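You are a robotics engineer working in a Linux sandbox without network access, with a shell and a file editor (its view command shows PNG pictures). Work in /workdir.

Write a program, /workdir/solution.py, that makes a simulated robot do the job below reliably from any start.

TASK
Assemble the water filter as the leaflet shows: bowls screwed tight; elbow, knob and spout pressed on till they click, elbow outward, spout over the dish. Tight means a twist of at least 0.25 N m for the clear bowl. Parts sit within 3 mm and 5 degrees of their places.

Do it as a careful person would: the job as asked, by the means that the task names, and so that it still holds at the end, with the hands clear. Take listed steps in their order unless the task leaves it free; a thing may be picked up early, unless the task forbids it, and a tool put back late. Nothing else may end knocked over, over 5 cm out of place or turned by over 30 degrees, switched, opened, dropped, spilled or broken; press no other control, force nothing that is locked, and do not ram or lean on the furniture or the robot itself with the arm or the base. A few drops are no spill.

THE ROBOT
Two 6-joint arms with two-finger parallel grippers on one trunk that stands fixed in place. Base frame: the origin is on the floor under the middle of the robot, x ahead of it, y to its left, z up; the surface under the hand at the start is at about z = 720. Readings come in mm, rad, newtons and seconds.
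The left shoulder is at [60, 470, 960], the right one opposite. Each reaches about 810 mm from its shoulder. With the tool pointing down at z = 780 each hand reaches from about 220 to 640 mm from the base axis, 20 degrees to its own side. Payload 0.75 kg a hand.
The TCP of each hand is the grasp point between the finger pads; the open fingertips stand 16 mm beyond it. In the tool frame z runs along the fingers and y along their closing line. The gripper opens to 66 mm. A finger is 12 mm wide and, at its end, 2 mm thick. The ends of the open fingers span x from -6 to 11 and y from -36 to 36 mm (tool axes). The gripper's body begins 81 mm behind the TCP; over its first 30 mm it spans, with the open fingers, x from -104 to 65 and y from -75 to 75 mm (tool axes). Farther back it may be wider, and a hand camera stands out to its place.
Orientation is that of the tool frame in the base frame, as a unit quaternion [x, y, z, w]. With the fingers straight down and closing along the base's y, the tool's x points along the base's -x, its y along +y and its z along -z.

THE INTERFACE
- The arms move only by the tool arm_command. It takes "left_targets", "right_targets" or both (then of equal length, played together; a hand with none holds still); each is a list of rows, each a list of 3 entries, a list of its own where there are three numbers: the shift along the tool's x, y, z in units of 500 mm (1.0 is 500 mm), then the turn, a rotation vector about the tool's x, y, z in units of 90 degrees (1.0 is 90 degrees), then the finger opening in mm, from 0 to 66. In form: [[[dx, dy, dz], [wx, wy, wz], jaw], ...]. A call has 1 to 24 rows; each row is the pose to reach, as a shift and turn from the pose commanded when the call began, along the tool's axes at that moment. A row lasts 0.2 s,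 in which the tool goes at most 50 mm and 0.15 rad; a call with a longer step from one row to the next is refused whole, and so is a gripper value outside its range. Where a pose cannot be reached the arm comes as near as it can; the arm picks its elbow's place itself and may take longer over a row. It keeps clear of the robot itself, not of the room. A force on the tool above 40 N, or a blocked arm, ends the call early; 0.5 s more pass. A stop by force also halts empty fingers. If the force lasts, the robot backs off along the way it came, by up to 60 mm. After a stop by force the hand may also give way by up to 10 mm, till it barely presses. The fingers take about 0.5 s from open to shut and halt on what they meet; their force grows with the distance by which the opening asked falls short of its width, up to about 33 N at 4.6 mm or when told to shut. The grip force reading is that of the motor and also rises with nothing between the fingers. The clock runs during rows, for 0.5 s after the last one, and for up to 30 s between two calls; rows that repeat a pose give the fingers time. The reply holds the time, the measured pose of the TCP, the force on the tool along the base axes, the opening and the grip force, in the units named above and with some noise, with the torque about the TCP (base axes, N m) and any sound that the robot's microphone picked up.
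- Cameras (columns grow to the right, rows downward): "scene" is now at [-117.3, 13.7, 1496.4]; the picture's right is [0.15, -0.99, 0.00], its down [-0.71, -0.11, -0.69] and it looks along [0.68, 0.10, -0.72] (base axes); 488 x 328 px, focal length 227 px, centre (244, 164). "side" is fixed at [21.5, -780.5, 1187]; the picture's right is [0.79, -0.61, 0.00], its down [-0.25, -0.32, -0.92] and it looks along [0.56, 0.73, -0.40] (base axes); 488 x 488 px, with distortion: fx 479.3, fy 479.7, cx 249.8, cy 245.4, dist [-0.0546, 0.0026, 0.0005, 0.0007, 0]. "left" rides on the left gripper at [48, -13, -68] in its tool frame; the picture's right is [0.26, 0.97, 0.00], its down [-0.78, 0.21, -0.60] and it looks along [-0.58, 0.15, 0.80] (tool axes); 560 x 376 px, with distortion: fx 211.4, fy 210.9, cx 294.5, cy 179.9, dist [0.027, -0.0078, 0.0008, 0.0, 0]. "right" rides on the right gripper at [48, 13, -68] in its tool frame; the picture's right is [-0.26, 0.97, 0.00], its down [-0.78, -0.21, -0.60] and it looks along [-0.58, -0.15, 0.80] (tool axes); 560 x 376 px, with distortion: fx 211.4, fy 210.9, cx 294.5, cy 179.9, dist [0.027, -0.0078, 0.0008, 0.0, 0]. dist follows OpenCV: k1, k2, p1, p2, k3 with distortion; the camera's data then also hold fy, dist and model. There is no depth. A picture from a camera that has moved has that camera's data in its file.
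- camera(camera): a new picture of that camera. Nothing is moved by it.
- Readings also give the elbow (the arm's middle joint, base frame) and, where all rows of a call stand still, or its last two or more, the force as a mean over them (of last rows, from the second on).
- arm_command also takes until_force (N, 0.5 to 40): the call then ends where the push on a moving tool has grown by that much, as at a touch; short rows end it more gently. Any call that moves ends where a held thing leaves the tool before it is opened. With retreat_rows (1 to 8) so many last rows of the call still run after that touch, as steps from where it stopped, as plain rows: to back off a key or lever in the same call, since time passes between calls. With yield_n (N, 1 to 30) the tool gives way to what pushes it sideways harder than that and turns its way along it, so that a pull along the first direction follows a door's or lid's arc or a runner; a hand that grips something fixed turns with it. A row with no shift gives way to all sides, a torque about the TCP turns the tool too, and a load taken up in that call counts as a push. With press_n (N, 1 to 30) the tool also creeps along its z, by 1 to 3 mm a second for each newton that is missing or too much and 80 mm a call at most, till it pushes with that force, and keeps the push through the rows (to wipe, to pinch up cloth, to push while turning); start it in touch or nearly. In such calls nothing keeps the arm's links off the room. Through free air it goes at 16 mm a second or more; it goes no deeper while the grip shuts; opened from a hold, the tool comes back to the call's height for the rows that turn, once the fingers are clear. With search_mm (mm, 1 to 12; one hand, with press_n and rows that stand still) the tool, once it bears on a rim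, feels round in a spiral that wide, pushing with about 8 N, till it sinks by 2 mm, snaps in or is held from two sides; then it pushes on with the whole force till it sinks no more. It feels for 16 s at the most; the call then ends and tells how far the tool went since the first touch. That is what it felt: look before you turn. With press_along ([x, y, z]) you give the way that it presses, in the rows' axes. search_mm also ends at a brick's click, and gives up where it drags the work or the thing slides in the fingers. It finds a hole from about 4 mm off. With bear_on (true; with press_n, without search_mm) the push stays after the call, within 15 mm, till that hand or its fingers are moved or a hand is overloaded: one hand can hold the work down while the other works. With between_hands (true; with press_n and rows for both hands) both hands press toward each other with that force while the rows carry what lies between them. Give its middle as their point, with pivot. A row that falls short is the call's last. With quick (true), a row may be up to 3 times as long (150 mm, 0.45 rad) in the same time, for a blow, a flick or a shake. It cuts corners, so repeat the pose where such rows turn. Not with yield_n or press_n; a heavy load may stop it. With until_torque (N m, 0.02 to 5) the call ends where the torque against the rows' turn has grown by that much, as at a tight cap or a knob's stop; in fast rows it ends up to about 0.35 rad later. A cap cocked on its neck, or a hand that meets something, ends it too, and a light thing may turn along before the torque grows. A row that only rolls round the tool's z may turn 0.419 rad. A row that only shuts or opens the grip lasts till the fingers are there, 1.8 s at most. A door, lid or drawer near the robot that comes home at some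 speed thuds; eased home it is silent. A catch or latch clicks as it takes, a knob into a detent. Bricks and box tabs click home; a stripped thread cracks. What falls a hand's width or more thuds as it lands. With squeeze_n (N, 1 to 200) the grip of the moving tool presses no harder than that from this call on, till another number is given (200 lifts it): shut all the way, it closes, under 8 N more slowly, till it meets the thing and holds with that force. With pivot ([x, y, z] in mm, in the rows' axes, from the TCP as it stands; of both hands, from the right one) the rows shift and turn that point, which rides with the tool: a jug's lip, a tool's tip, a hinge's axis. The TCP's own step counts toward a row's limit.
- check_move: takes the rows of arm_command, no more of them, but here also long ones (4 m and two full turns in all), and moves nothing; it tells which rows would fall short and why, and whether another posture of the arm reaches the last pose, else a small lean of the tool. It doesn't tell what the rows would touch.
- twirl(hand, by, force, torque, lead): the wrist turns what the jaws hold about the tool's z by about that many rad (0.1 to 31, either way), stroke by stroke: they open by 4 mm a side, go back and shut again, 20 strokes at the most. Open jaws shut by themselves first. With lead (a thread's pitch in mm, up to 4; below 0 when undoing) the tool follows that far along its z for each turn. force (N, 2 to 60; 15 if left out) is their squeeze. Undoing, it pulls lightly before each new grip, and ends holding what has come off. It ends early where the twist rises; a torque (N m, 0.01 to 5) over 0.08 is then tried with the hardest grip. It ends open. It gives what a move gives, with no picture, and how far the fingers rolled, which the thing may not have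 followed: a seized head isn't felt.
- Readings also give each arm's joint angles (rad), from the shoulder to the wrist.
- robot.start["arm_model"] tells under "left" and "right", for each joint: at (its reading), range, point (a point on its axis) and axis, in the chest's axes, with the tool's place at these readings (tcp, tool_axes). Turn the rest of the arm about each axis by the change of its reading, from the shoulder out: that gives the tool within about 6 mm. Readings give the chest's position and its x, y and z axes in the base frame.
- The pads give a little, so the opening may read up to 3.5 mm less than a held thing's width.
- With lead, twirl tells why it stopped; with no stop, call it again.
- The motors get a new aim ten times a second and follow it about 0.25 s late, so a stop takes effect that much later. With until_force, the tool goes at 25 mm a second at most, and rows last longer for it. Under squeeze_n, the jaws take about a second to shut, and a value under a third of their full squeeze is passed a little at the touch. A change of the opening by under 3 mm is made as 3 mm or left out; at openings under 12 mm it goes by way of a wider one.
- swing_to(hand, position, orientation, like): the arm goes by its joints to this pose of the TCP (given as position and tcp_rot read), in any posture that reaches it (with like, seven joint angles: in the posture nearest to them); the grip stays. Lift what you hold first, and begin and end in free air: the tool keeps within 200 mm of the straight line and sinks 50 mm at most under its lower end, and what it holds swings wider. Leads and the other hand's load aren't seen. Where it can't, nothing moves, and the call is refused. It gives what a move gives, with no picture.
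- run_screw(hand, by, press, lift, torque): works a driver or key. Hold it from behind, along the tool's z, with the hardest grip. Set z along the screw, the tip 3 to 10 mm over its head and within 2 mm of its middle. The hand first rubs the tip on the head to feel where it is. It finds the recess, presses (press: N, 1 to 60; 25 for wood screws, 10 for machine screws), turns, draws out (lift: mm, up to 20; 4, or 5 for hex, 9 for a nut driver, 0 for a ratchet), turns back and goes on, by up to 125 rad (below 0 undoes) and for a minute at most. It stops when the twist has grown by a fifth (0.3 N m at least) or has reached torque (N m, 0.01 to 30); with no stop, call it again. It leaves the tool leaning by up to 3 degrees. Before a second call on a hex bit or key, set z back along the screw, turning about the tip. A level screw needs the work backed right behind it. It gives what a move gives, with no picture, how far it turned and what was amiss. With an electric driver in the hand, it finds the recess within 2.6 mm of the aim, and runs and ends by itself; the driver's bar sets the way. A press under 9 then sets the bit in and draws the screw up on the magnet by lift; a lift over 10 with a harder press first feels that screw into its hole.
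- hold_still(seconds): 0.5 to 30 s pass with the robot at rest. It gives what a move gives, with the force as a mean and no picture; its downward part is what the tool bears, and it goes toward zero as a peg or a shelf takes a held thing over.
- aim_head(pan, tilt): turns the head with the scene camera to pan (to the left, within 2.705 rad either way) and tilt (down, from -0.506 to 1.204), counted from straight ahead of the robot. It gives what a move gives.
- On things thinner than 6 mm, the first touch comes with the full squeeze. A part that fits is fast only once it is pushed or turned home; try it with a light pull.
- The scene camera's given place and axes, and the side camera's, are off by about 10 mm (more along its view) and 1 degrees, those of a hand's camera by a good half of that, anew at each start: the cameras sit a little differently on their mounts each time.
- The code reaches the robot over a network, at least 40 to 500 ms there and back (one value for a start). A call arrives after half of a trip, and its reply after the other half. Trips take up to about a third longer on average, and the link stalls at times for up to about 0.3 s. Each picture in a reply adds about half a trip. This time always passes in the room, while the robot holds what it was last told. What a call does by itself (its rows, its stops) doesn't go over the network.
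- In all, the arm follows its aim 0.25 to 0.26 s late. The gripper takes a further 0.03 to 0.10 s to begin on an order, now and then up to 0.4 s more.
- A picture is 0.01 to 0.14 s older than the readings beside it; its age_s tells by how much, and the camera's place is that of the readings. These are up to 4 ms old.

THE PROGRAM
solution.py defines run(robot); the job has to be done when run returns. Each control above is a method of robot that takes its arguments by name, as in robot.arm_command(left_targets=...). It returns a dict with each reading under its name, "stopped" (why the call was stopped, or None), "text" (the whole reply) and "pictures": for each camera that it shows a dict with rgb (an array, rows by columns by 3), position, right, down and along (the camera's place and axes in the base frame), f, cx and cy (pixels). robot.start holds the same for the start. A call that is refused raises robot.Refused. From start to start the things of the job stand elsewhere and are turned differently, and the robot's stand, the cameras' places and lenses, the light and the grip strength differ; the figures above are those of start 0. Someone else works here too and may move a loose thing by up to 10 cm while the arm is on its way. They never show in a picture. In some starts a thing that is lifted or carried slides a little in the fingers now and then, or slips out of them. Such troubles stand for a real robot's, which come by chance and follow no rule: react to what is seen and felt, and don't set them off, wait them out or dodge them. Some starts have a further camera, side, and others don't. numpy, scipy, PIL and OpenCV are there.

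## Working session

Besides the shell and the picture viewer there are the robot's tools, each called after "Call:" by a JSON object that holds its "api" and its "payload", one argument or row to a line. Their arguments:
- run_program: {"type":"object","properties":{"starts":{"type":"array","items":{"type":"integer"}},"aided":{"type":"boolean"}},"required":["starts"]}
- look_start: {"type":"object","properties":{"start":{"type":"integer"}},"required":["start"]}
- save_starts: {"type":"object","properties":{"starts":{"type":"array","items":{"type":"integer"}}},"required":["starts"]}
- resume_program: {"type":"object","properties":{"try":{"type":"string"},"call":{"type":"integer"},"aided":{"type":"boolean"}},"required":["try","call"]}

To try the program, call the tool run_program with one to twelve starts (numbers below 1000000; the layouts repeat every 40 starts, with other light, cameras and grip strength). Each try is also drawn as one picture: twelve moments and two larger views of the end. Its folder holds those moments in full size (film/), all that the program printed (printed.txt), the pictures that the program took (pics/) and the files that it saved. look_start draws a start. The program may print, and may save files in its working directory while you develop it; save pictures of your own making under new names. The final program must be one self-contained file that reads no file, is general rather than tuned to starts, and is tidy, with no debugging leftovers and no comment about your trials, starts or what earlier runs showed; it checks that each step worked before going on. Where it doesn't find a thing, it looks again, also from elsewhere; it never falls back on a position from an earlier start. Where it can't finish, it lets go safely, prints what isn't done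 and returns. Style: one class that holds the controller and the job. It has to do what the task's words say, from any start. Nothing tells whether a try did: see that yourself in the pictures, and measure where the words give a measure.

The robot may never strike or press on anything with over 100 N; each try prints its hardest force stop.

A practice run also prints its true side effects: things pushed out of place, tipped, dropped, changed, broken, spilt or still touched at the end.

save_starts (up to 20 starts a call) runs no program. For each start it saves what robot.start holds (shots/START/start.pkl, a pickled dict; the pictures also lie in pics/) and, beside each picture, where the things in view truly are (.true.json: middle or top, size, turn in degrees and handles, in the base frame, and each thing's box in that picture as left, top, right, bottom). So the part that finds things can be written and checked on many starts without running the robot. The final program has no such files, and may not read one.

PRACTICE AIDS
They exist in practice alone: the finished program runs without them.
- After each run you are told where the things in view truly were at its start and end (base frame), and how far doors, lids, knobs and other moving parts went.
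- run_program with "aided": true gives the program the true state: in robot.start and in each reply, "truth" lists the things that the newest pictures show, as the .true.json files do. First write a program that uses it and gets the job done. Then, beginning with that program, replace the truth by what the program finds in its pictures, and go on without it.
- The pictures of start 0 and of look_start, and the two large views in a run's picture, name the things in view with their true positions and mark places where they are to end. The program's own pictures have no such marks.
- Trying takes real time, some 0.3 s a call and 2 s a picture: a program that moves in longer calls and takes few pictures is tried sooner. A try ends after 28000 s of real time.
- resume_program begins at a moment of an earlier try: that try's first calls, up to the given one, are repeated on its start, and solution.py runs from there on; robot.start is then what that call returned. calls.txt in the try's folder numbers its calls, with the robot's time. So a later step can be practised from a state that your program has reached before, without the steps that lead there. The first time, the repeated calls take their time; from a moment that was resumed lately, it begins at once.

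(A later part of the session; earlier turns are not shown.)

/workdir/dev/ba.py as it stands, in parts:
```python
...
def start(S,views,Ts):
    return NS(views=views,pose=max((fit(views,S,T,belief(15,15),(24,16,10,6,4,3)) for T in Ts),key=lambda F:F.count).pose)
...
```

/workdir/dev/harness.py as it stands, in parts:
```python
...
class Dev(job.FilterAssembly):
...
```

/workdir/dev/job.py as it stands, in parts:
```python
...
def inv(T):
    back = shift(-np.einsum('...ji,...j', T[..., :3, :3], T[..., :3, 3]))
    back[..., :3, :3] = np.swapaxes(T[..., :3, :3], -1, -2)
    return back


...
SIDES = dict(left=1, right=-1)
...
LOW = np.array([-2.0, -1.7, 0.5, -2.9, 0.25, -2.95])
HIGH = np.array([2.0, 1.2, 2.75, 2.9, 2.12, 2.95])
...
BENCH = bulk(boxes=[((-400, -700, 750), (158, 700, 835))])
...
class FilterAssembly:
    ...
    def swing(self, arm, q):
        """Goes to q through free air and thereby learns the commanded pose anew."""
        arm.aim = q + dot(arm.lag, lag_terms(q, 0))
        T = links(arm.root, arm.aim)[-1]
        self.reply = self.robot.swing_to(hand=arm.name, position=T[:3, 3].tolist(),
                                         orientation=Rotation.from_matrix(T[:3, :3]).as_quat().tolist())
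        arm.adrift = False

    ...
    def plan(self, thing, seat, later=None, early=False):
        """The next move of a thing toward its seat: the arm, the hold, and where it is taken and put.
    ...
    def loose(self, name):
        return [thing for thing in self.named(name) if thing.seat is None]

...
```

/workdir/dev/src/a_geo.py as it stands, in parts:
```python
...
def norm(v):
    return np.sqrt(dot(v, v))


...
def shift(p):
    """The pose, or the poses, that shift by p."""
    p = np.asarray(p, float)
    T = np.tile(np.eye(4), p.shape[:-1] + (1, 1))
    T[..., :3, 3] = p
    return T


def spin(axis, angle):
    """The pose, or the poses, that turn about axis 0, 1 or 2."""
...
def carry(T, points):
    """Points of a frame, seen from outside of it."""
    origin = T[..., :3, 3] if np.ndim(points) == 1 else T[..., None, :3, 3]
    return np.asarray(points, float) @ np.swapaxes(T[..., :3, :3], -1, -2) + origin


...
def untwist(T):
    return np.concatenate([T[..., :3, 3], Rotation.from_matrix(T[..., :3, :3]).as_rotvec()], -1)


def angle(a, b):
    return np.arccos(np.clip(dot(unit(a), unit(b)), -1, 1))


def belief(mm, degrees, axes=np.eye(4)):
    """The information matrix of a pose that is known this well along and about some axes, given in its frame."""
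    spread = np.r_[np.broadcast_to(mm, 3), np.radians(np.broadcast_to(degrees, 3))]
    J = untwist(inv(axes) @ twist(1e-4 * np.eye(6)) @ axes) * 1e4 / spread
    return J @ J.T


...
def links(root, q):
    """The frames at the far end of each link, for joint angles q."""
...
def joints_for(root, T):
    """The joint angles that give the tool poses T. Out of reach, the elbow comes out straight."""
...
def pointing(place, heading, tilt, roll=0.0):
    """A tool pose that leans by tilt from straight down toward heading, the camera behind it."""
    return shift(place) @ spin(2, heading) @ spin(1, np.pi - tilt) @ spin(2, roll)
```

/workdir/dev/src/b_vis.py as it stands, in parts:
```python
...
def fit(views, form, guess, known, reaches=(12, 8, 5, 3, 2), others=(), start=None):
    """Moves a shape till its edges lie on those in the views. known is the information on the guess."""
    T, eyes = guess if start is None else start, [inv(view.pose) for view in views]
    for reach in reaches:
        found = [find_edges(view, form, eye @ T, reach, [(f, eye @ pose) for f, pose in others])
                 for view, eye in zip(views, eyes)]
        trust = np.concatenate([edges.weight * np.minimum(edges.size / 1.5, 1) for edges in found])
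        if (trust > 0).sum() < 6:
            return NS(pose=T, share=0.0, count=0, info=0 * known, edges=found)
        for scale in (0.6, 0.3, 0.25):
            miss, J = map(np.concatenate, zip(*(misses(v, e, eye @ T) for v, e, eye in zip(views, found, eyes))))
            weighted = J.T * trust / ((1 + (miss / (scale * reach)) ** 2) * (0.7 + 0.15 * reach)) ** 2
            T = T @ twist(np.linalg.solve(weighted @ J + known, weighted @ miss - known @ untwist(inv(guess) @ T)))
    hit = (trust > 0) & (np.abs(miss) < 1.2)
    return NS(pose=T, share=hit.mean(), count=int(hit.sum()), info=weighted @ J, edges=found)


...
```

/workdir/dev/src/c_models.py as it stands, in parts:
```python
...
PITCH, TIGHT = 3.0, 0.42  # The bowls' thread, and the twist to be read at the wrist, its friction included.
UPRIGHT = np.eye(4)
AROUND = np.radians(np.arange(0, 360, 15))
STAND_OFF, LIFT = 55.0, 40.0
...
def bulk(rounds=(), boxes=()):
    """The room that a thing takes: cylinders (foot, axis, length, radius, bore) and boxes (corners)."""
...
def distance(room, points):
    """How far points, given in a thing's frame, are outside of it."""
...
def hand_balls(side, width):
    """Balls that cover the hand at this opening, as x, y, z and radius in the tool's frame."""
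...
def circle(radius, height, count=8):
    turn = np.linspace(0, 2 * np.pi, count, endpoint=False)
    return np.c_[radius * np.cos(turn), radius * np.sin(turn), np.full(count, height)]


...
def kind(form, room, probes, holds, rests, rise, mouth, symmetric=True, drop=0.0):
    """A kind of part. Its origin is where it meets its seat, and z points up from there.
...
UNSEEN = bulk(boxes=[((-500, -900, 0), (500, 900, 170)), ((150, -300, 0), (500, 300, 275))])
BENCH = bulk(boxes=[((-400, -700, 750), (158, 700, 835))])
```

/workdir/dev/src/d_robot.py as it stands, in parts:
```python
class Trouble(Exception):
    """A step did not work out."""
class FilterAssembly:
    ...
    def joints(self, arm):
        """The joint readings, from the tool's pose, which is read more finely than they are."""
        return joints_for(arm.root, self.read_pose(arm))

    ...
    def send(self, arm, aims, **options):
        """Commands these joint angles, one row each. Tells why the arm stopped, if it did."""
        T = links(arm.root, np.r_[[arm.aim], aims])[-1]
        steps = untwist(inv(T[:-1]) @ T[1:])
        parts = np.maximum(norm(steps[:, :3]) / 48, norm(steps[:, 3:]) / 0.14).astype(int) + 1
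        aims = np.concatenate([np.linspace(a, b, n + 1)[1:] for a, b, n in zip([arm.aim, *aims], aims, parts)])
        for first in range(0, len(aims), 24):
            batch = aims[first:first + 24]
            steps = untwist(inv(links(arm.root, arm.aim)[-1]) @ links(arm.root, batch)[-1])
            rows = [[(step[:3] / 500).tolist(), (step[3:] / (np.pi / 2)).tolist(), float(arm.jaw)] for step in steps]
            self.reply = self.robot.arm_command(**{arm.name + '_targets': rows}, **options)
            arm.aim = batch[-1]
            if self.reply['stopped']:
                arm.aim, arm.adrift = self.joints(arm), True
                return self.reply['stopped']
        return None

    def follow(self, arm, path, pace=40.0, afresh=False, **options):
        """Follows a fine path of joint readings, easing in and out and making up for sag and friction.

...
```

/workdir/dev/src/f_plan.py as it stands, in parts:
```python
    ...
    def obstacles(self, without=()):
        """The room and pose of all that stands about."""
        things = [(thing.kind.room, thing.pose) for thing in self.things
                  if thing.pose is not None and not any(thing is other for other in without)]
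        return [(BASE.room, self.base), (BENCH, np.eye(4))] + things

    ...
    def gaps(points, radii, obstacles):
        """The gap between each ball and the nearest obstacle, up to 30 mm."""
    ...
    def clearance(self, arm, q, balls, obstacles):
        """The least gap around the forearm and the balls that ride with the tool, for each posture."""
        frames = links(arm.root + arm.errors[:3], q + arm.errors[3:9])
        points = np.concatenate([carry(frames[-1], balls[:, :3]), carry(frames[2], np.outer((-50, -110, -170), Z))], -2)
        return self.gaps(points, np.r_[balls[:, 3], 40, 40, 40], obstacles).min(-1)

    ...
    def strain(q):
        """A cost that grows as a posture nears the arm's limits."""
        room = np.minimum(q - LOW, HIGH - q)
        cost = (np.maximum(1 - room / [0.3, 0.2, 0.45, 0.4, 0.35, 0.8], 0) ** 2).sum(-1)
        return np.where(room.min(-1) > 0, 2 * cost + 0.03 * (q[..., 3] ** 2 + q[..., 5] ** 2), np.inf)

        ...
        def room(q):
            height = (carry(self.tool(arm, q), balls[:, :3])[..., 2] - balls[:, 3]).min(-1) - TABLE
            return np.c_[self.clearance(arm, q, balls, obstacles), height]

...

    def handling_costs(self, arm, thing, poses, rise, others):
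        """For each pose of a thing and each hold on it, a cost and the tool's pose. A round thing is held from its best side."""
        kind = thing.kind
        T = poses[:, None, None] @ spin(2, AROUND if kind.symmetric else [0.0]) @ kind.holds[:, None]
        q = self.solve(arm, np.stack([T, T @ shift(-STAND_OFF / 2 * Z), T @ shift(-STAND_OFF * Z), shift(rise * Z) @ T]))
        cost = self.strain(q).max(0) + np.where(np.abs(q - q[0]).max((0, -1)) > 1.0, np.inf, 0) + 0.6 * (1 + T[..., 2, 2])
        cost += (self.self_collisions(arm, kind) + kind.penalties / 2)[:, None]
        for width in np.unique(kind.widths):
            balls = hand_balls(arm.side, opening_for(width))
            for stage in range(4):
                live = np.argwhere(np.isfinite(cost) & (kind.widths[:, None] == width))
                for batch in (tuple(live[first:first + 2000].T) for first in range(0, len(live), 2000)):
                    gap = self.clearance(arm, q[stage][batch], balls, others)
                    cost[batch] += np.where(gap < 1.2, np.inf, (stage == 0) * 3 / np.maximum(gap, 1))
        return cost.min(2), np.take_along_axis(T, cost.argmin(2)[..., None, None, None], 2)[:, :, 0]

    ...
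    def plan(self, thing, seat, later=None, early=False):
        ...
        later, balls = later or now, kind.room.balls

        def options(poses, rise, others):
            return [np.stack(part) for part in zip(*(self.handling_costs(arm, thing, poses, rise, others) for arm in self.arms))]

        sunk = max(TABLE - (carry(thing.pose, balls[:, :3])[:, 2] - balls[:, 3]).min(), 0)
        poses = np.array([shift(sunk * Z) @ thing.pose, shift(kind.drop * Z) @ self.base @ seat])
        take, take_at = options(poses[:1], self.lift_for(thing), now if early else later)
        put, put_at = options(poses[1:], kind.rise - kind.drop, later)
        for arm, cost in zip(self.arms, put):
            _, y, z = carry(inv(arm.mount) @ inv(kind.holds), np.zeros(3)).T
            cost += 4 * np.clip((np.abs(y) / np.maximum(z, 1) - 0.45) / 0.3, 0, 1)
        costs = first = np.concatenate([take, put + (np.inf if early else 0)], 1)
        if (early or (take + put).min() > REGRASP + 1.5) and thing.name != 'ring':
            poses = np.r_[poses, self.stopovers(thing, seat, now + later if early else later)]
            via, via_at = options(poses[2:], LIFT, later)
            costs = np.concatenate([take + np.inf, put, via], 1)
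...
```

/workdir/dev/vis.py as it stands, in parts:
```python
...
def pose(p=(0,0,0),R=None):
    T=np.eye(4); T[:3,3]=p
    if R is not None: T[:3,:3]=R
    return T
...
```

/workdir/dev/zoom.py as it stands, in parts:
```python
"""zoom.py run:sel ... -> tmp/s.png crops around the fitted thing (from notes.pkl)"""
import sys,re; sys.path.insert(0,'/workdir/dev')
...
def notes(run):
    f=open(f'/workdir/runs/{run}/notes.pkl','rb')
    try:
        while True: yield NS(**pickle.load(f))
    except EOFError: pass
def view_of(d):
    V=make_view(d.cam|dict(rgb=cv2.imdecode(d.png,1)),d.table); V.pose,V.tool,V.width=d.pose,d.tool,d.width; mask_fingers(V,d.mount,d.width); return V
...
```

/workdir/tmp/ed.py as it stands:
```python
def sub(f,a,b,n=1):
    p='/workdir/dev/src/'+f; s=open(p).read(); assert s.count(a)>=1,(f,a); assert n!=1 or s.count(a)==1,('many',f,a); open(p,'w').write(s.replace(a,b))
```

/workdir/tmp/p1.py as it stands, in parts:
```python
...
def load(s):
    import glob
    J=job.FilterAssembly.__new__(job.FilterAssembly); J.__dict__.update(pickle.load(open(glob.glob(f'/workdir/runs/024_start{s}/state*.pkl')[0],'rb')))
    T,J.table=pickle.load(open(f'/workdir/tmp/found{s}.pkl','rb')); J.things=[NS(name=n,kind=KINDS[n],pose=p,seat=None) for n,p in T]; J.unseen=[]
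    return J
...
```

```bash
cd /workdir
ls runs/029_start139/ runs/029_start139/film | head -40; python3 - <<'EOF'
import sys; sys.path.insert(0,'/workdir/dev')
from harness import *
np.set_printoptions(precision=1,suppress=True)
for q,w in (([0.463,0.567,2.409,-0.602,1.082,2.347],63),([-1.182,0.552,1.702,0.922,1.044,1.1],0)):
    q=np.array(q); F=links(np.array([60,470,960.]),q)
    print([T[:3,3] for T in F]); print(F[-1])
    b=hand_balls(1,w); p=carry(F[-1],b[:,:3]); d=distance(BENCH,p)-b[:,3]; i=d.argmin(); print(b[i],p[i],d[i])
EOF
```

```text
runs/029_start139/:
calls.txt
calls_dev.txt
film
film.png
log.txt
notes.pkl
ov
pics
printed.txt
servo.pkl
solution.py
state125.pkl
state153.pkl
state180.pkl
state206.pkl
state227.pkl
state253.pkl
state343.pkl
state93.pkl

runs/029_start139/film:
00_0s.png
01_23s.png
02_53s.png
03_80s.png
04_104s.png
05_145s.png
06_198s.png
07_247s.png
08_313s.png
09_399s.png
10_521s.png
11_634s.png
[array([ 60., 470., 960.]), array([ 249.1,  564.4, 1181. ]), array([293.4, 586.5, 885.1]), array([293.4, 586.5, 885.1]), array([293.4, 586.5, 885.1]), array([223.6, 440. , 768.7])]
[[ -0.4   0.9  -0.3 223.6]
 [  0.7  -0.   -0.7 440. ]
 [ -0.6  -0.5  -0.6 768.7]
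 [  0.    0.    0.    1. ]]
[  8. -58. -84.  23.] [200.1 507.3 842.2] 19.688408973419925
[array([ 60., 470., 960.]), array([ 138.9,  277.5, 1184.2]), array([227.1,  62.2, 994.8]), array([227.1,  62.2, 994.8]), array([227.1,  62.2, 994.8]), array([358.9, 103.2, 850.5])]
[[  0.7   0.3   0.7 358.9]
 [  0.2  -1.    0.2 103.2]
 [  0.7   0.   -0.7 850.5]
 [  0.    0.    0.    1. ]]
[ -96.    0. -111.   28.] [219.6  59.3 864.3] 40.21962230848595
```

View /workdir/start0/pics/000_side.png

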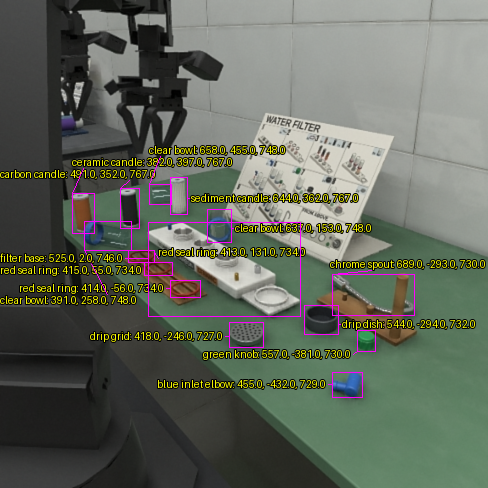

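```bash
cd /workdir && cat > solution.py <<'EOF'
import sys; sys.path.insert(0,'/workdir/dev')
from harness import *
@guarded
def run(robot):
    J=Dev(robot); rng=np.random.default_rng(int(robot.start['left_position'][0]*10)); out=[]
    for a in J.arms: J.swing(a,a.home)
    for a in J.arms:
        n=0
        while n<160:
            p=[rng.uniform(170,400),a.side*rng.uniform(-100,560),rng.uniform(730,870)]
            T=pointing(np.array(p),rng.uniform(-np.pi,np.pi),rng.uniform(-1.2,1.2),rng.uniform(-np.pi,np.pi))
            q=joints_for(a.root,T); w=rng.choice([15,40,66])
            if not((q>LOW)&(q<HIGH)).all(): continue
            b=hand_balls(a.side,w); pts=carry(T,b[:,:3])
            if (pts[:,2]-b[:,3]).min()<720: continue
            d=(distance(BENCH,pts)-b[:,3]).min()
            if d>60 or d<0: continue
            up=joints_for(a.root,shift([30,0,110])@T)
            if not((up>LOW)&(up<HIGH)).all(): continue
            qs=np.r_[np.linspace(a.aim,up,9)[1:],[q]]
            steps=untwist(inv(links(a.root,a.aim)[-1])@links(a.root,qs)[-1])
            rows=[[(s[:3]/500).tolist(),(s[3:]/(np.pi/2)).tolist(),float(w)] for s in steps]
            try: r=robot.check_move(**{a.name+'_targets':rows})['text']
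            except robot.Refused as e: r='REFUSED '+str(e)
            out.append((a.name,q,T,w,d,r)); n+=1
    pickle.dump(out,open('probe.pkl','wb'))
    print(out[0][-1][:300])
EOF
```

```text
(no output)
```

Call:
{"api": "run_program", "payload": {
  "starts": [0,1],
  "aided": true
}}

```text
start 0: the program ran to its end; ended at 25 s after 322 calls; force stops 0; side effects: none; picture: runs/030_start0/film.png
truly, at the start (base frame, mm): red seal ring middle [413.0, 131.0, 734.0], turned -87.0 degrees; sediment candle middle [644.0, 362.0, 767.0], turned -2.0 degrees; red seal ring middle [415.0, 55.0, 734.0], turned -94.0 degrees; carbon candle middle [491.0, 352.0, 767.0], turned 129.0 degrees; red seal ring middle [414.0, -56.0, 734.0], turned -86.0 degrees; ceramic candle middle [382.0, 397.0, 767.0], turned -106.0 degrees; drip dish middle [544.0, -294.0, 732.0], turned -94.0 degrees; drip grid middle [418.0, -246.0, 727.0], turned -118.0 degrees; clear bowl middle [391.0, 258.0, 748.0], turned -57.0 degrees; clear bowl middle [658.0, 455.0, 748.0], turned 155.0 degrees; clear bowl middle [637.0, 153.0, 748.0], turned 56.0 degrees; blue inlet elbow middle [455.0, -432.0, 729.0], turned -60.0 degrees; green knob middle [557.0, -381.0, 730.0], turned 80.0 degrees; chrome spout middle [689.0, -293.0, 730.0], turned -14.0 degrees; filter base middle [525.0, 2.0, 746.0], turned -90.0 degrees
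truly, at the end (base frame, mm): red seal ring middle [413.0, 131.0, 734.0], turned -87.0 degrees; sediment candle middle [644.0, 362.0, 767.0], turned -2.0 degrees; red seal ring middle [415.0, 55.0, 734.0], turned -94.0 degrees; carbon candle middle [491.0, 352.0, 767.0], turned 129.0 degrees; red seal ring middle [414.0, -56.0, 734.0], turned -86.0 degrees; ceramic candle middle [382.0, 397.0, 767.0], turned -106.0 degrees; drip dish middle [544.0, -294.0, 732.0], turned -94.0 degrees; drip grid middle [418.0, -246.0, 727.0], turned -118.0 degrees; clear bowl middle [391.0, 258.0, 748.0], turned -57.0 degrees; clear bowl middle [658.0, 455.0, 748.0], turned 155.0 degrees; clear bowl middle [637.0, 153.0, 748.0], turned 56.0 degrees; blue inlet elbow middle [455.0, -432.0, 729.0], turned -60.0 degrees; green knob middle [557.0, -381.0, 730.0], turned 80.0 degrees; chrome spout middle [689.0, -293.0, 730.0], turned -14.0 degrees
left hand would fall short: row 9 (row 9: the arm would meet the robot's body; short by 12.0 mm and 0.0 rad; no clear posture reaches the last pose from here)

start 1: the program ran to its end; ended at 63 s after 322 calls; force stops 0; side effects: none; picture: runs/030_start1/film.png
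truly, at the start (base frame, mm): red seal ring middle [314.0, 177.0, 734.0], turned -90.0 degrees; sediment candle middle [398.0, 395.0, 767.0], turned -97.0 degrees; red seal ring middle [316.0, 80.0, 734.0], turned -93.0 degrees; carbon candle middle [291.0, 484.0, 767.0], turned 110.0 degrees; red seal ring middle [314.0, 3.0, 734.0], turned -90.0 degrees; ceramic candle middle [298.0, 377.0, 767.0], turned 129.0 degrees; drip dish middle [542.0, -49.0, 732.0], turned 20.0 degrees; drip grid middle [320.0, -230.0, 727.0], turned 86.0 degrees; clear bowl middle [629.0, 400.0, 748.0], turned -167.0 degrees; clear bowl middle [486.0, 494.0, 748.0], turned -176.0 degrees; clear bowl middle [537.0, 204.0, 748.0], turned -112.0 degrees; blue inlet elbow middle [615.0, -167.0, 729.0], turned -180.0 degrees; green knob middle [298.0, -298.0, 730.0], turned -52.0 degrees; chrome spout middle [591.0, -356.0, 734.0], turned 3.0 degrees; filter base middle [425.0, 52.0, 746.0], turned -90.0 degrees
truly, at the end (base frame, mm): red seal ring middle [314.0, 177.0, 734.0], turned -90.0 degrees; sediment candle middle [398.0, 395.0, 767.0], turned -97.0 degrees; red seal ring middle [316.0, 80.0, 734.0], turned -93.0 degrees; carbon candle middle [291.0, 484.0, 767.0], turned 110.0 degrees; red seal ring middle [314.0, 3.0, 734.0], turned -90.0 degrees; ceramic candle middle [298.0, 377.0, 767.0], turned 129.0 degrees; drip dish middle [542.0, -49.0, 732.0], turned 20.0 degrees; drip grid middle [320.0, -230.0, 727.0], turned 86.0 degrees; clear bowl middle [629.0, 400.0, 748.0], turned -167.0 degrees; clear bowl middle [486.0, 494.0, 748.0], turned -176.0 degrees; clear bowl middle [537.0, 204.0, 748.0], turned -112.0 degrees; blue inlet elbow middle [615.0, -167.0, 729.0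], turned -180.0 degrees; green knob middle [298.0, -298.0, 730.0], turned -52.0 degrees; chrome spout middle [591.0, -356.0, 734.0], turned 3.0 degrees
every row is in reach
```

```bash
cd /workdir && cat > tmp/b1.py <<'EOF'
import sys,re; sys.path.insert(0,'/workdir/dev')
from harness import *
from collections import Counter
D=pickle.load(open('runs/030_start0/probe.pkl','rb'))+pickle.load(open('runs/030_start1/probe.pkl','rb'))
print(Counter(re.sub(r'[0-9.]+','N',d[-1])[:130] for d in D).most_common(8))
rows=[]
for name,q,T,w,d,r in D:
    if 'REFUSED' in r: continue
    bad='row 9:' in r and 'body' in r.split('row 9:')[1]
    if 'short' in r and not (bad and r.count('row ')<=3): continue
    side=SIDES[name]; b=hand_balls(side,w); pts=carry(T,b[:,:3]); g=distance(BENCH,pts)-b[:,3]; i=g.argmin()
    rows.append((bad,d,*b[i,:3],*pts[i],*T[:3,3],w))
R=np.array(rows); np.set_printoptions(precision=0,suppress=True,linewidth=200)
for lo in range(0,60,5):
    m=(R[:,1]>=lo)&(R[:,1]<lo+5); print(lo,m.sum(),R[m,0].sum())
B=R[R[:,0]>0]; print(B[np.argsort(-B[:,1])][:22,1:])
pickle.dump(D,open('tmp/probe.pkl','wb'))
EOF
python3 tmp/b1.py
```

```text
[('every row is in reach', 390), ("right hand would fall short: row N (row N: the arm would meet the robot's body; short by N mm and N rad; no clear posture reaches ", 79), ("left hand would fall short: row N (row N: the arm would meet the robot's body; short by N mm and N rad; no clear posture reaches t", 69), ('left hand would fall short: row N, N (row N: joint N at its end (N is at the shoulder); short by N mm and N rad; another posture o', 21), ('right hand would fall short: row N, N (row N: joint N at its end (N is at the shoulder); short by N mm and N rad; another posture ', 16), ('right hand would fall short: row N, N, N (row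 N: joint N at its end (N is at the shoulder); short by N mm and N rad; another postu', 15), ('left hand would fall short: row N, N, N (row N: joint N at its end (N is at the shoulder); short by N mm and N rad; another postur', 10), ('left hand would fall short: row N, N (row N: joint N at its end (N is at the shoulder); short by N mm and N rad; no clear posture ', 5)]
0 38 31.0
5 45 35.0
10 44 33.0
15 48 23.0
20 50 12.0
25 50 8.0
30 53 5.0
35 40 1.0
40 33 1.0
45 39 0.0
50 48 0.0
55 51 0.0
[[  41.  -15.  -37.  -17.  199. -312.  846.  220. -328.  812.   40.]
 [  38.    8.   58.  -84.  177.  463.  892.  236.  462.  809.   15.]
 [  33.  -20.   42.  -30.  191. -451.  844.  213. -401.  834.   40.]
 [  32.   20.   30.  -30.  191. -305.  838.  223. -301.  805.   15.]
 [  31.   16.   37.  -17.  185.  461.  853.  225.  462.  837.   40.]
 [  31.   20.  -30.  -30.  191. -488.  821.  207. -516.  788.   15.]
 [  30.  -14.   58.  -84.  190. -571.  878.  249. -539.  799.   40.]
 [  29.   -3.   33.   16.  186.  419.  842.  170.  440.  868.   66.]
 [  28.   -3.   10.   16.  186.  177.  751.  204.  174.  756.   15.]
 [  28.    8.  -10.   16.  186.  422.  812.  206.  421.  815.   15.]
 [  26.  -96.    0. -111.  172. -418.  887.  272. -478.  797.   15.]
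 [  26.    8.   58.  -84.  198. -338.  862.  211. -264.  794.   15.]
 [  26.   16.  -24.  -17.  179. -259.  852.  209. -261.  836.   15.]
 [  26.   -3.   10.   16.  184. -210.  777.  202. -207.  777.   15.]
 [  26.   -3.  -22.   16.  184.  505.  763.  211.  502.  767.   40.]
 [  25.  -11.  -32.   -6.  183. -415.  839.  216. -413.  829.   40.]
 [  24.   14.   32.   -6.  183.  152.  838.  212.  164.  822.   40.]
 [  24.   14.   19.   -6.  182.  565.  841.  199.  554.  829.   15.]
 [  23.   10.  -25.   10.  181. -382.  838.  199. -367.  854.   40.]
 [  23.    8.   22.   16.  181.  236.  799.  203.  219.  801.   40.]
 [  22.    8.  -22.   16.  180.  364.  820.  201.  382.  826.   40.]
 [  21.    8.   20.   16.  160.  534.  856.  186.  528.  850.   40.]]
```

```bash
cd /workdir && cat > tmp/b2.py <<'EOF'
import sys,re; sys.path.insert(0,'/workdir/dev')
from harness import *
from scipy.optimize import minimize
D=pickle.load(open('tmp/probe.pkl','rb')); S=[]
for name,q,T,w,d,r in D:
    if 'REFUSED' in r: continue
    bad='row 9:' in r and 'body' in r.split('row 9:')[1]
    if 'short' in r and not (bad and r.count('row ')<=3): continue
    by=float(re.search(r'short by ([0-9.]+)',r).group(1)) if bad else 0
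    S.append((bad,SIDES[name],T,w,by))
bad=np.array([s[0] for s in S]); T=np.array([s[2] for s in S]); W=np.array([s[3] for s in S]); sd=np.array([s[1] for s in S])
H=np.array([hand_balls(s[1],s[3]) for s in S]); P=carry(T,H[...,:3])
grp=np.r_[np.zeros(60,int),np.ones(10,int),2,3,3,4,4,4]
def boxd(P,x,zlo,zhi):
    b=np.stack([P[...,0]-x,np.maximum(zlo-P[...,2],P[...,2]-zhi)],-1); return norm(np.maximum(b,0))+np.minimum(b.max(-1),0)
def gap(p): return (boxd(P,152,p[0],p[1])-H[...,3]-p[2:7][grp]).min(1)
def loss(g): return np.logaddexp(0,np.where(bad,g,-g)/3).sum()
r=minimize(lambda p:loss(gap(p)),[750,830,25,25,25,25,25],method='Powell'); g=gap(r.x); print(r.x.round(),r.fun,'err',((g<0)!=bad).sum(),'worst bad',np.sort(g[bad])[-6:].round(),'worst ok',np.sort(g[~bad])[:6].round())
def gap2(p):
    pts=[]
    for k in range(0,len(p)-2,4):
        x,y,z,rad=p[2+k:6+k]
        for s in (1,-1): pts.append(boxd(carry(T,np.array([x,s*y,z])),152,p[0],p[1])-rad)
    return np.min(pts,0)
p0=np.r_[750,830, 0,20,0,40, 0,30,-40,45, 0,50,-85,50, -90,0,-110,50, 45,0,-75,45]
r=minimize(lambda p:loss(gap2(p))+1e-4*((p-p0)**2).sum(),p0,method='Powell'); g=gap2(r.x); print(r.x[:2].round(),r.x[2:].reshape(-1,4).round(),r.fun,'err',((g<0)!=bad).sum(),'worst bad',np.sort(g[bad])[-6:].round(),'worst ok',np.sort(g[~bad])[:6].round())
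EOF
python3 tmp/b2.py
```

```text
[784. 814.  33.  28.  22.  24.  20.] 159.8850385385556 err 58 worst bad [14. 14. 15. 19. 19. 24.] worst ok [-12. -11. -10. -10.  -9.  -7.]
[798. 814.] [[  -0.   25.   -9.   53.]
 [ -48.   36.  -40.   41.]
 [  -2.   29.  -87.   76.]
 [-107.   31. -101.   35.]
 [  80.   -2.  -80.   17.]] 109.88941847269723 err 44 worst bad [ 9. 10. 11. 12. 14. 17.] worst ok [-9. -8. -6. -6. -5. -4.]
```

```bash
cd /workdir && for r in runs/01[0-9]_* runs/02[0-3]_*; do echo "== $r $(grep -c . $r/solution.py) $(grep -oE "squeeze_n=[0-9a-z]+" $r/solution.py | sort -u | tr '\n' ' ')"; done | head -40; cat runs/012_start12/solution.py | head -50; head -c 1500 runs/012_start12/printed.txt
```

```text
== runs/010_start12 29 
== runs/011_start25 25 
== runs/011_start7 25 
== runs/012_start12 9 
== runs/013_start12 14 
== runs/014_start12 9 
== runs/015_start12 18 
== runs/016_start12 25 
== runs/017_start12 21 
== runs/018_start12 23 
== runs/019_start12 16 
== runs/020_start12 16 
== runs/021_start12 18 
== runs/022_start12 18 
== runs/023_start0 6 
== runs/023_start14 6 
== runs/023_start19 6 
== runs/023_start3 6 
== runs/023_start5 6 
== runs/023_start8 6 
import sys; sys.path.insert(0,'/workdir/dev')
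from harness import *
def run(robot):
    J=Dev(robot); J.calibrate(); cheat(J); J.checkpoint('cal')
    for th in named(J,'ring'):
        m=J.plan(th); a=m.arm; J.say(th.name,m.cost,a.name,np.degrees(angle(m.take[:3,2],-Z)))
        J.take(th,m); state(J,a,'taken'); g=J.hover(th,m,19); state(J,a,'hover'); J.checkpoint('hover')
        J.glide(a,shift(6*Z)@g,pace=4); state(J,a,'down'); J.check_load(a); J.release(a); where(J,a,'ring'); J.check_base(J.look(a))
    J.checkpoint('rings'); J.done()
#72 ring 0.96 left 0.00
#87 taken stop None tcp [319.8 69.6 783.8] load [-108.9 -10.4 25.4 -0.29 -0.59 0.38] F [0.00 0.00 -1.50] M [-0.04 -0.03 -0.05] w [14.7] [0.00] left joints allow a turn about the tool's z of: [2.443, -3.491]
#99 hover stop None tcp [432.9 78.7 786.1] load [1.47 -0.58 27.6 -0.85 0.37 45.6] F [-2.30 2.60 8.0] M [0.12 0.06 0.00] w [0.00] [0.10] left joints allow a turn about the tool's z of: [2.967, -2.967] | stops so far: 2, the hardest at 42 N
#100 down stop None tcp [433.7 78.6 786.6] load [2.38 -0.57 28.2 -0.50 -0.17 45.9] F [-11.6 11.4 32.4] M [0.50 0.50 0.02] w [0.00] [0.00] left joints allow a turn about the tool's z of: [2.967, -2.967] | stops so far: 2, the hardest at 42 N
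#104   truth red seal ring [-111.0 123.0 14.0] -90.00 0 [732.0, 736.0]
#104   truth red seal ring [-109.0 36.0 14.0] -87.00 0 [732.0, 736.0]
#104   truth red seal ring [-111.0 -49.0 14.0] -90.00 0 [732.0, 736.0]
#104   truth filter base [0.00 0.00 26.0] -90.00 0 [720.0, 772.0]
#105 ring 1.15 left 10.00
#116 taken stop stopped in row 5 (left hand): the held thing left the tool; the commanded pose is now the measured one tcp [317.9 -11.1 781.5] load [-111.1 -6.7 21.7 1.03 -0.41 -0.01] F [0.00 0.20 -1.30] M [-0.04 -0.02 -0.03] w [22.4] [0.10] left joints allow a turn about the tool's z of: [2.793, -3.316] | stops so far: 2, the hardest at 42 N | stopped in row 5 (left hand): the held thing left the tool; the commanded pose is now the measured one
#128 hover stop None tcp [431.0 -7.
```

```bash
cd /workdir && cat > tmp/i1.py <<'EOF'
import sys,re,glob; sys.path.insert(0,'/workdir/dev')
from zoom import *
for run in sorted(glob.glob('runs/02[6-9]*')):
    if not os.path.exists(run+'/notes.pkl'): continue
    for d in notes(run[5:]):
        if d.words[0]=='inspect' and d.words[1]=='ring':
            V=view_of(d); seats=[d.base@s for n,s in STEPS[:3]]; seat=min(seats,key=lambda s:norm(s[:3,3]-d.fit[:3,3]))
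            t=min([t for t in d.truth if 'ring' in t['name']],key=lambda t:norm(np.array(t['centre'])-seat[:3,3]))
            S=[seat]+[seat@spin(2,a)@shift([26.5,0,2])@spin(1,0.3)@shift([-27,0,-2]) for a in AROUND[::2]]
            R=[fit([V],KINDS['ring'].form,s,belief(1,1.5),(4,3,2),[(BASE.form,d.base)]) for s in S]
            k=1+np.argmax([r.share for r in R[1:]])
            print(run[5:],d.n,'truth',(np.array(t['centre'])-seat[:3,3]).round(),t['tilt'],'seated %.2f %d'%(R[0].share,R[0].count),(untwist(inv(seat)@R[0].pose)*[1,1,1,57,57,57]).round(1)[:5],'cocked %.2f %d'%(R[k].share,R[k].count),k,(np.degrees(angle(R[k].pose[:3,2],Z))).round())
EOF
python3 tmp/i1.py
```

```text
029_start101 119 truth [ 1. -0.  2.] 0 seated 1.00 26 [-0.   0.3  0.2 -0.2 -0.1] cocked 0.54 31 8 17.0
029_start101 125 truth [ 1. -0.  2.] 0 seated 0.82 32 [-0.1  0.5 -0.1 -0.1 -0.2] cocked 0.48 30 4 17.0
029_start101 146 truth [0. 1. 2.] 0 seated 0.96 26 [-0.4  0.3  0.4 -0.   0. ] cocked 0.78 29 11 17.0
029_start101 153 truth [1. 1. 2.] 0 seated 0.69 31 [-0.6  0.7 -0.1 -0.2 -0.3] cocked 0.48 31 8 17.0
029_start101 173 truth [1. 1. 2.] 0 seated 1.00 26 [ 0.2  0.4  0.1 -0.2 -0.2] cocked 0.45 25 8 17.0
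029_start101 179 truth [1. 0. 2.] 0 seated 0.68 28 [-0.   0.6 -0.2 -0.2 -0.2] cocked 0.42 26 7 17.0
029_start111 122 truth [ 1. -1.  2.] 0 seated 0.97 28 [-0.3 -0.3 -0.1 -0.  -0.2] cocked 0.79 30 5 17.0
029_start111 129 truth [ 1. -2.  2.] 0 seated 0.86 31 [-0.4 -0.2  0.  -0.1 -0.1] cocked 0.54 32 9 17.0
029_start111 155 truth [ 0. -1.  2.] 0 seated 0.83 30 [-0.7  0.1  0.   0.1 -0.2] cocked 0.76 35 5 17.0
029_start111 179 truth [-1. -1. 12.] 18 seated 0.81 22 [ 0.   0.6  0.2 -0.1  0.1] cocked 0.93 52 8 17.0
029_start111 186 truth [-1. -1. 12.] 18 seated 0.90 27 [ 0.2  0.7  0.2 -0.2  0.1] cocked 1.00 56 8 17.0
029_start111 208 truth [ 1. -7. 14.] 27 seated 0.15 4 [ 0.5 -0.3 -0.1 -0.  -0. ] cocked 0.33 16 3 17.0
029_start111 215 truth [ 1. -7. 14.] 27 seated 0.00 0 [ 0. -0. -0. -0. -0.] cocked 0.37 18 1 18.0
029_start111 237 truth [-2. -6. 14.] 27 seated 0.00 0 [0. 0. 0. 0. 0.] cocked 0.28 12 11 17.0
029_start111 246 truth [-2. -6. 14.] 27 seated 0.22 8 [ 0.5 -0.4  0.   0.   0.1] cocked 0.62 28 3 17.0
029_start118 114 truth [-4.  0.  2.] 0 seated 0.82 28 [ 0.  -0.5 -0.3  0.2 -0.3] cocked 0.49 27 10 17.0
029_start118 120 truth [-3.  0.  2.] 0 seated 0.74 31 [ 0.1 -0.7 -0.2  0.3 -0.1] cocked 0.56 33 6 17.0
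029_start118 140 truth [-4.  1. 12.] 16 seated 0.24 6 [ 0.  -0.1  0.   0.   0. ] cocked 0.83 35 2 17.0
029_start118 147 truth [-3.  1. 12.] 16 seated 0.23 7 [ 0.1 -0.1  0.  -0.  -0. ] cocked 1.00 46 2 17.0
029_start118 171 truth [-5.  9. 20.] 20 seated 0.00 0 [0. 0. 0. 0. 0.] cocked 0.07 3 8 17.0
029_start118 178 truth [-5.  9. 20.] 20 seated 0.00 0 [0. 0. 0. 0. 0.] cocked 0.15 7 3 17.0
029_start139 118 truth [-2. -3.  2.] 0 seated 1.00 27 [ 0.4  0.1  0.  -0.2 -0. ] cocked 0.57 32 2 17.0
029_start139 125 truth [-1. -3.  2.] 0 seated 1.00 30 [ 0.2  0.2 -0.  -0.1 -0.1] cocked 0.56 33 3 17.0
029_start139 146 truth [-3. -3.  2.] 0 seated 1.00 19 [-0.4 -0.   0.2 -0.   0. ] cocked 0.76 16 11 17.0
029_start139 153 truth [-2. -2.  2.] 0 seated 0.69 29 [-0.6  0.4 -0.1 -0.2 -0.2] cocked 0.51 30 3 17.0
029_start139 173 truth [-3. -3.  2.] 0 seated 0.96 25 [0.  0.7 0.1 0.  0. ] cocked 0.86 30 11 17.0
029_start139 180 truth [-3. -3.  2.] 0 seated 0.66 29 [-0.3  0.7 -0.2 -0.3 -0.2] cocked 0.49 30 3 17.0
029_start80 119 truth [4. 2. 2.] 0 seated 1.00 27 [-0.2  0.4  0.1 -0.  -0.1] cocked 0.78 35 9 17.0
029_start80 126 truth [5. 2. 2.] 0 seated 0.70 30 [-0.3  0.7 -0.2 -0.2 -0.3] cocked 0.49 29 9 17.0
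029_start80 150 truth [ 4. -1.  2.] 0 seated 1.00 21 [-0.1 -1.1  0.4 -0.2 -0. ] cocked 0.94 15 12 17.0
029_start80 172 truth [6. 2. 2.] 0 seated 1.00 12 [ 0.4  0.9  0.3  0.1 -0.1] cocked 0.44 12 3 17.0
029_start80 181 truth [6. 1. 2.] 0 seated 0.97 28 [ 0.1  0.3  0.  -0.  -0.1] cocked 0.52 34 9 17.0
029_start84 119 truth [22.  2. 14.] 27 seated 0.00 0 [0. 0. 0. 0. 0.] cocked 0.00 0 1 17.0
029_start84 126 truth [23.  3. 14.] 27 seated 0.00 0 [0. 0. 0. 0. 0.] cocked 0.00 0 1 17.0
```

```bash
cd /workdir && cat tmp/p1.py; cat tmp/ed.py; cat dev/build.py; grep -n "def " dev/show.py; ls tmp/found*.pkl
```

```text
import sys; sys.path.insert(0,'/workdir/dev')
from harness import *
from multiprocessing import Pool
RUNS=[49,50,58,61,71,40,43,59,55,44,78,69]
def load(s):
    import glob
    J=job.FilterAssembly.__new__(job.FilterAssembly); J.__dict__.update(pickle.load(open(glob.glob(f'/workdir/runs/024_start{s}/state*.pkl')[0],'rb')))
    T,J.table=pickle.load(open(f'/workdir/tmp/found{s}.pkl','rb')); J.things=[NS(name=n,kind=KINDS[n],pose=p,seat=None) for n,p in T]; J.unseen=[]
    return J
tl=lambda T:int(round(np.degrees(angle(T[:3,2],-Z))))
def leg(m): return f"{m.arm.name[0].upper()}{m.leg:.1f}({tl(m.thing.pose@m.grip)},{tl(m.put)})"
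def one(s):
    J=load(s); out=f'{s} {J.base[:2,3].round()}'; t0=time.time()
    for name,seat in STEPS:
        o=f' {name[:3]}:'
        for k in range(4):
            m=min((J.plan(t,seat) for t in J.loose(name)),key=lambda m:m.cost)
            if not np.isfinite(m.cost): o+='NONE'; m.thing=J.loose(name)[0]; break
            o+=leg(m)
            if m.stopover is None: break
            m.thing.pose=m.stopover
        if k or m.cost>3.5: out+=o
        m.thing.pose=J.base@seat; m.thing.seat=seat
        if name=='bowl':
            try: a,S=J.stroke_for(m.thing); out+=f' [{a.name[0]}{len(S)},{tl(S[0])}]'
            except Trouble: out+=' [NOSCREW]'
    return out+f' {time.time()-t0:.0f}s'
if __name__=='__main__':
    for o in Pool(2).imap(one,[int(a) for a in sys.argv[1:]] or RUNS): print(o)
def sub(f,a,b,n=1):
    p='/workdir/dev/src/'+f; s=open(p).read(); assert s.count(a)>=1,(f,a); assert n!=1 or s.count(a)==1,('many',f,a); open(p,'w').write(s.replace(a,b))
import glob,sys
def text(): return ''.join(open(f).read() for f in sorted(glob.glob('/workdir/dev/src/*.py')))
if __name__=='__main__':
    open('/workdir/dev/job.py','w').write(text()); compile(text(),'job.py','exec'); print(text().count('\n'),'lines')
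4:def draw(V,fits=(),scale=2,box=None,k=0,mask=False):
20:def ortho(v,o,eu,ev,ur,vr,k=2,g=20,frame_=None):
tmp/found40.pkl
tmp/found43.pkl
tmp/found44.pkl
tmp/found49.pkl
tmp/found50.pkl
tmp/found55.pkl
tmp/found58.pkl
tmp/found59.pkl
tmp/found61.pkl
tmp/found69.pkl
tmp/found71.pkl
tmp/found78.pkl
```

```bash
cd /workdir && cat > tmp/e1.py <<'EOF'
import sys; sys.path.insert(0,'/workdir/tmp')
from ed import sub
# out of reach
sub('d_robot.py','''            arm.aim = batch[-1]
            if self.reply['stopped']:
                arm.aim, arm.adrift = self.joints(arm), True
                return self.reply['stopped']
        return None''','''            arm.aim = batch[-1]
            if 'out of reach' in self.reply['text']:
                self.swing(arm, self.joints(arm))
                raise Trouble('the arm cannot go there')
            if self.reply['stopped']:
                arm.aim, arm.adrift = self.joints(arm), True
                return self.reply['stopped']
        return None''')
# body
sub('c_models.py','''BENCH = bulk(boxes=[((-400, -700, 750), (158, 700, 835))])''','''BODY = bulk(boxes=[((-400, -700, 750), (158, 700, 835))])
# The robot keeps these balls round its hand off its body.
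BODY_GUARD = np.array([(x, side * y, z, radius) for side in (1, -1)
                       for x, y, z, radius in ((0, 25, -9, 53), (-48, 36, -40, 41), (-2, 29, -87, 76), (-107, 31, -101, 35))])''')
sub('f_plan.py','''(BENCH, np.eye(4))''','''(BODY, np.eye(4))''')
sub('f_plan.py','''        return self.gaps(points, np.r_[balls[:, 3], 40, 40, 40], obstacles).min(-1)''','''        x, _, z = np.moveaxis(carry(frames[-1], BODY_GUARD[:, :3]), -1, 0)
        guard = np.hypot(np.maximum(x - 152, 0), np.maximum(np.abs(z - 806) - 8, 0)) - BODY_GUARD[:, 3] - 8
        return np.minimum(self.gaps(points, np.r_[balls[:, 3], 40, 40, 40], obstacles).min(-1), guard.min(-1))''')
# elbow margin
sub('f_plan.py','''        cost = (np.maximum(1 - room / [0.3, 0.2, 0.45, 0.4, 0.35, 0.8], 0) ** 2).sum(-1)
        return np.where(room.min(-1) > 0, 2 * cost + 0.03 * (q[..., 3] ** 2 + q[..., 5] ** 2), np.inf)''','''        cost = 2 * (np.maximum(1 - room / [0.3, 0.2, 0.45, 0.4, 0.35, 0.8], 0) ** 2).sum(-1) + 0.03 * (q[..., 3] ** 2 + q[..., 5] ** 2)
        return np.where(room.min(-1) > 0, cost + 10 * np.maximum(0.75 - q[..., 2], 0), np.inf)''')
sub('f_plan.py','''    def handling_costs(self, arm, thing, poses, rise, others):''','''    def handling_costs(self, arm, thing, poses, rise, others, cant=UPRIGHT):''')
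sub('f_plan.py','''[0.0]) @ kind.holds[:, None]''','''[0.0]) @ cant @ kind.holds[:, None]''')
sub('f_plan.py','''        def options(poses, rise, others):
            return [np.stack(part) for part in zip(*(self.handling_costs(arm, thing, poses, rise, others) for arm in self.arms))]''',
'''        def options(*task):
            return [np.stack(part) for part in zip(*(self.handling_costs(arm, thing, *task) for arm in self.arms))]''')
sub('f_plan.py','''options(poses[1:], kind.rise - kind.drop, later)''','''options(poses[1:], kind.rise - kind.drop, later, spin(0, HOOK * (thing.name == 'ring')))''')
sub('c_models.py','''UPRIGHT = np.eye(4)
''','''HOOK = np.radians(10)  # How far a ring is tilted to hook it over its neck.
UPRIGHT = np.eye(4)
''')
sub('b_vis.py','''return NS(pose=T, share=0.0, count=0, info=0 * known, edges=found)''','''return NS(pose=T, share=0.0, count=0, merit=-np.inf, info=0 * known, edges=found)''')
sub('b_vis.py','''count=int(hit.sum()), info''','''count=int(hit.sum()), merit=3 * hit.sum() - 2 * len(hit), info''')
EOF
python3 tmp/e1.py && python3 dev/build.py && time python3 tmp/p1.py
```

```text
1531 lines
49 [472. -52.] [l14,0] [r8,21] bow:NONE [r14,0] elb:R4.0(16,13)R8.4(47,45)L2.4(45,45) 9s
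50 [435. -46.] [l14,0] [l11,14] bow:NONE [r14,0] elb:R3.7(3,3)R4.1(32,60)R3.3(45,45)L0.8(30,30) 11s
58 [ 476. -148.] [r8,21] [r14,0] bow:L3.4(30,2)R1.0(32,60) [r14,0] elb:R4.0(3,3)R4.7(32,60)L0.8(30,30) kno:NONE spo:R1.4(46,65)R1.6(35,35) 11s
61 [474.  52.] [l14,0] [l14,0] [l11,21] elb:R5.2(29,28)L3.9(47,45)L0.6(10,10) spo:R1.5(25,65)R1.7(35,35) 7s
71 [424.   4.] [l14,0] [l14,0] bow:L0.4(3,2)L1.1(22,70) [r14,0] elb:R3.0(38,45)R1.1(40,40)L1.8(30,30) spo:R2.4(18,12)R1.8(42,50)R0.8(50,50) 10s
40 [521.   2.] [l14,7] [l8,21] bow:L1.7(30,2)L1.2(32,60) [r8,21] elb:R6.0(32,60)R0.5(0,0)L3.1(40,40) spo:R4.1(23,80)R1.7(35,35) 7s
43 [424. -52.] [l14,0] [r11,14] [r14,0] elb:R8.1(47,45)L0.8(30,30) kno:NONE spo:R4.0(28,65)R0.7(50,50) 5s
59 [376.  54.] [l14,0] bow:L0.5(8,8)L1.2(44,50) [l14,0] bow:NONE [l14,0] elb:R4.1(43,45)L0.8(20,20) spo:R1.9(9,2)R1.9(42,50)R0.8(50,50) 12s
55 [427. -49.] [l14,0] bow:L0.4(3,2)L1.1(32,60) [r11,14] bow:L3.1(32,13)L1.2(32,60) [r14,0] elb:R7.6(44,45)L0.8(20,20) spo:NONE 8s
44 [ 471. -142.] [r8,21] bow:L0.9(19,13)R1.0(32,60) [r14,0] bow:L1.5(30,2)R0.9(32,60) [r14,0] elb:R4.9(15,13)L4.1(32,60)L0.6(10,10) spo:R1.4(1,2)R1.9(27,65)R1.0(50,50) 12s
78 [ 378. -150.] cer:L0.4(20,20)R0.5(30,30) [r14,0] [r14,0] bow:L0.5(2,2)R1.1(22,70) [r14,0] elb:R4.5(33,60)L0.8(30,30) spo:R5.5(44,50) 6s
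69 [469. -41.] rin:R3.8(41,41) [l14,0] [l11,21] [r14,0] elb:R3.7(6,6)R6.5(47,45)L0.8(30,30) spo:R1.4(23,65)R1.7(35,35) 6s
real	0m54.197s
user	1m38.637s
sys	0m3.482s
```

```bash
cd /workdir && cat > tmp/p2.py <<'EOF'
import sys; sys.path.insert(0,'/workdir/tmp')
from p1 import *
def top(J,label=''):
    im=np.full((560,1150,3),255,np.uint8); P=lambda p:(int(575-p[1]),int(760-p[0]+120)-120+20)
    for name,room,pose in [('base',BASE.room,J.base)]+[(t.name,t.kind.room,t.pose) for t in J.things if t.pose is not None]:
        b=carry(pose,room.balls[:,:3]); col=(160,160,160) if name in('base','leaflet','rack','stand') else (200,60,30)
        if name=='spout':
            for p,r in zip(b,room.balls[:,3]): cv2.circle(im,P(p),int(max(r,1)),col,1)
        else: cv2.polylines(im,[cv2.convexHull(np.array([P(p) for p in b]))],True,col,2)
        if name=='stand': cv2.circle(im,P(carry(pose,np.array([-14,-78,0.]))),10,(0,0,0),-1)
        if name in('bowl','elbow'): cv2.circle(im,P(pose[:3,3]),4,(0,0,255),-1)
        cv2.putText(im,name[:3],P(b.mean(0)),0,0.7,(0,0,0),2)
    cv2.putText(im,label,(10,40),0,1.3,(0,0,0),2); return im
def why(s):
    J=load(s); im=top(J,str(s)); out=str(s)
    for name,seat in STEPS:
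        M=[(J.plan(t,seat),t) for t in J.loose(name)]; m,t=min(M,key=lambda m:m[0].cost)
        if not np.isfinite(m.cost):
            out+=f'\n  {name} at {t.pose[:3,3].round()} blocked; free without:'
            for o in J.things:
                if o is not t and norm(o.pose[:2,3]-t.pose[:2,3])<260:
                    keep,o.pose=o.pose,None; c=J.plan(t,seat).cost; o.pose=keep
                    if np.isfinite(c): out+=f' {o.name}{"*" if o.seat is not None else ""} {c:.1f}'
            e=load(s); i=[k for k,x in enumerate(J.things) if x is t][0]; out+=f' | at start {e.plan(e.things[i],seat).cost:.1f}'
        t.pose=J.base@seat; t.seat=seat
    return im,out
if __name__=='__main__':
    R=Pool(2).map(why,[int(a) for a in sys.argv[1:]])
    for im,o in R: print(o)
    ims=[cv2.resize(r[0],None,fx=0.6,fy=0.6,interpolation=cv2.INTER_AREA) for r in R]
    cv2.imwrite('tmp/s.png',np.vstack([np.hstack(ims[i:i+2]) for i in range(0,len(ims),2)]))
EOF
python3 tmp/p2.py 49 50 58 43 59 55
```

```text
49
  bowl at [589. -41. 749.] blocked; free without: | at start inf
50
  bowl at [503. -37. 750.] blocked; free without: | at start 6.3
58
  knob at [567. -24. 718.] blocked; free without: | at start 4.6
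43
  knob at [510. -28. 717.] blocked; free without: | at start 1.9
59
  bowl at [208. 372. 749.] blocked; free without: | at start inf
55
  spout at [ 527. -350.  737.] blocked; free without: stand 5.5 | at start inf
```

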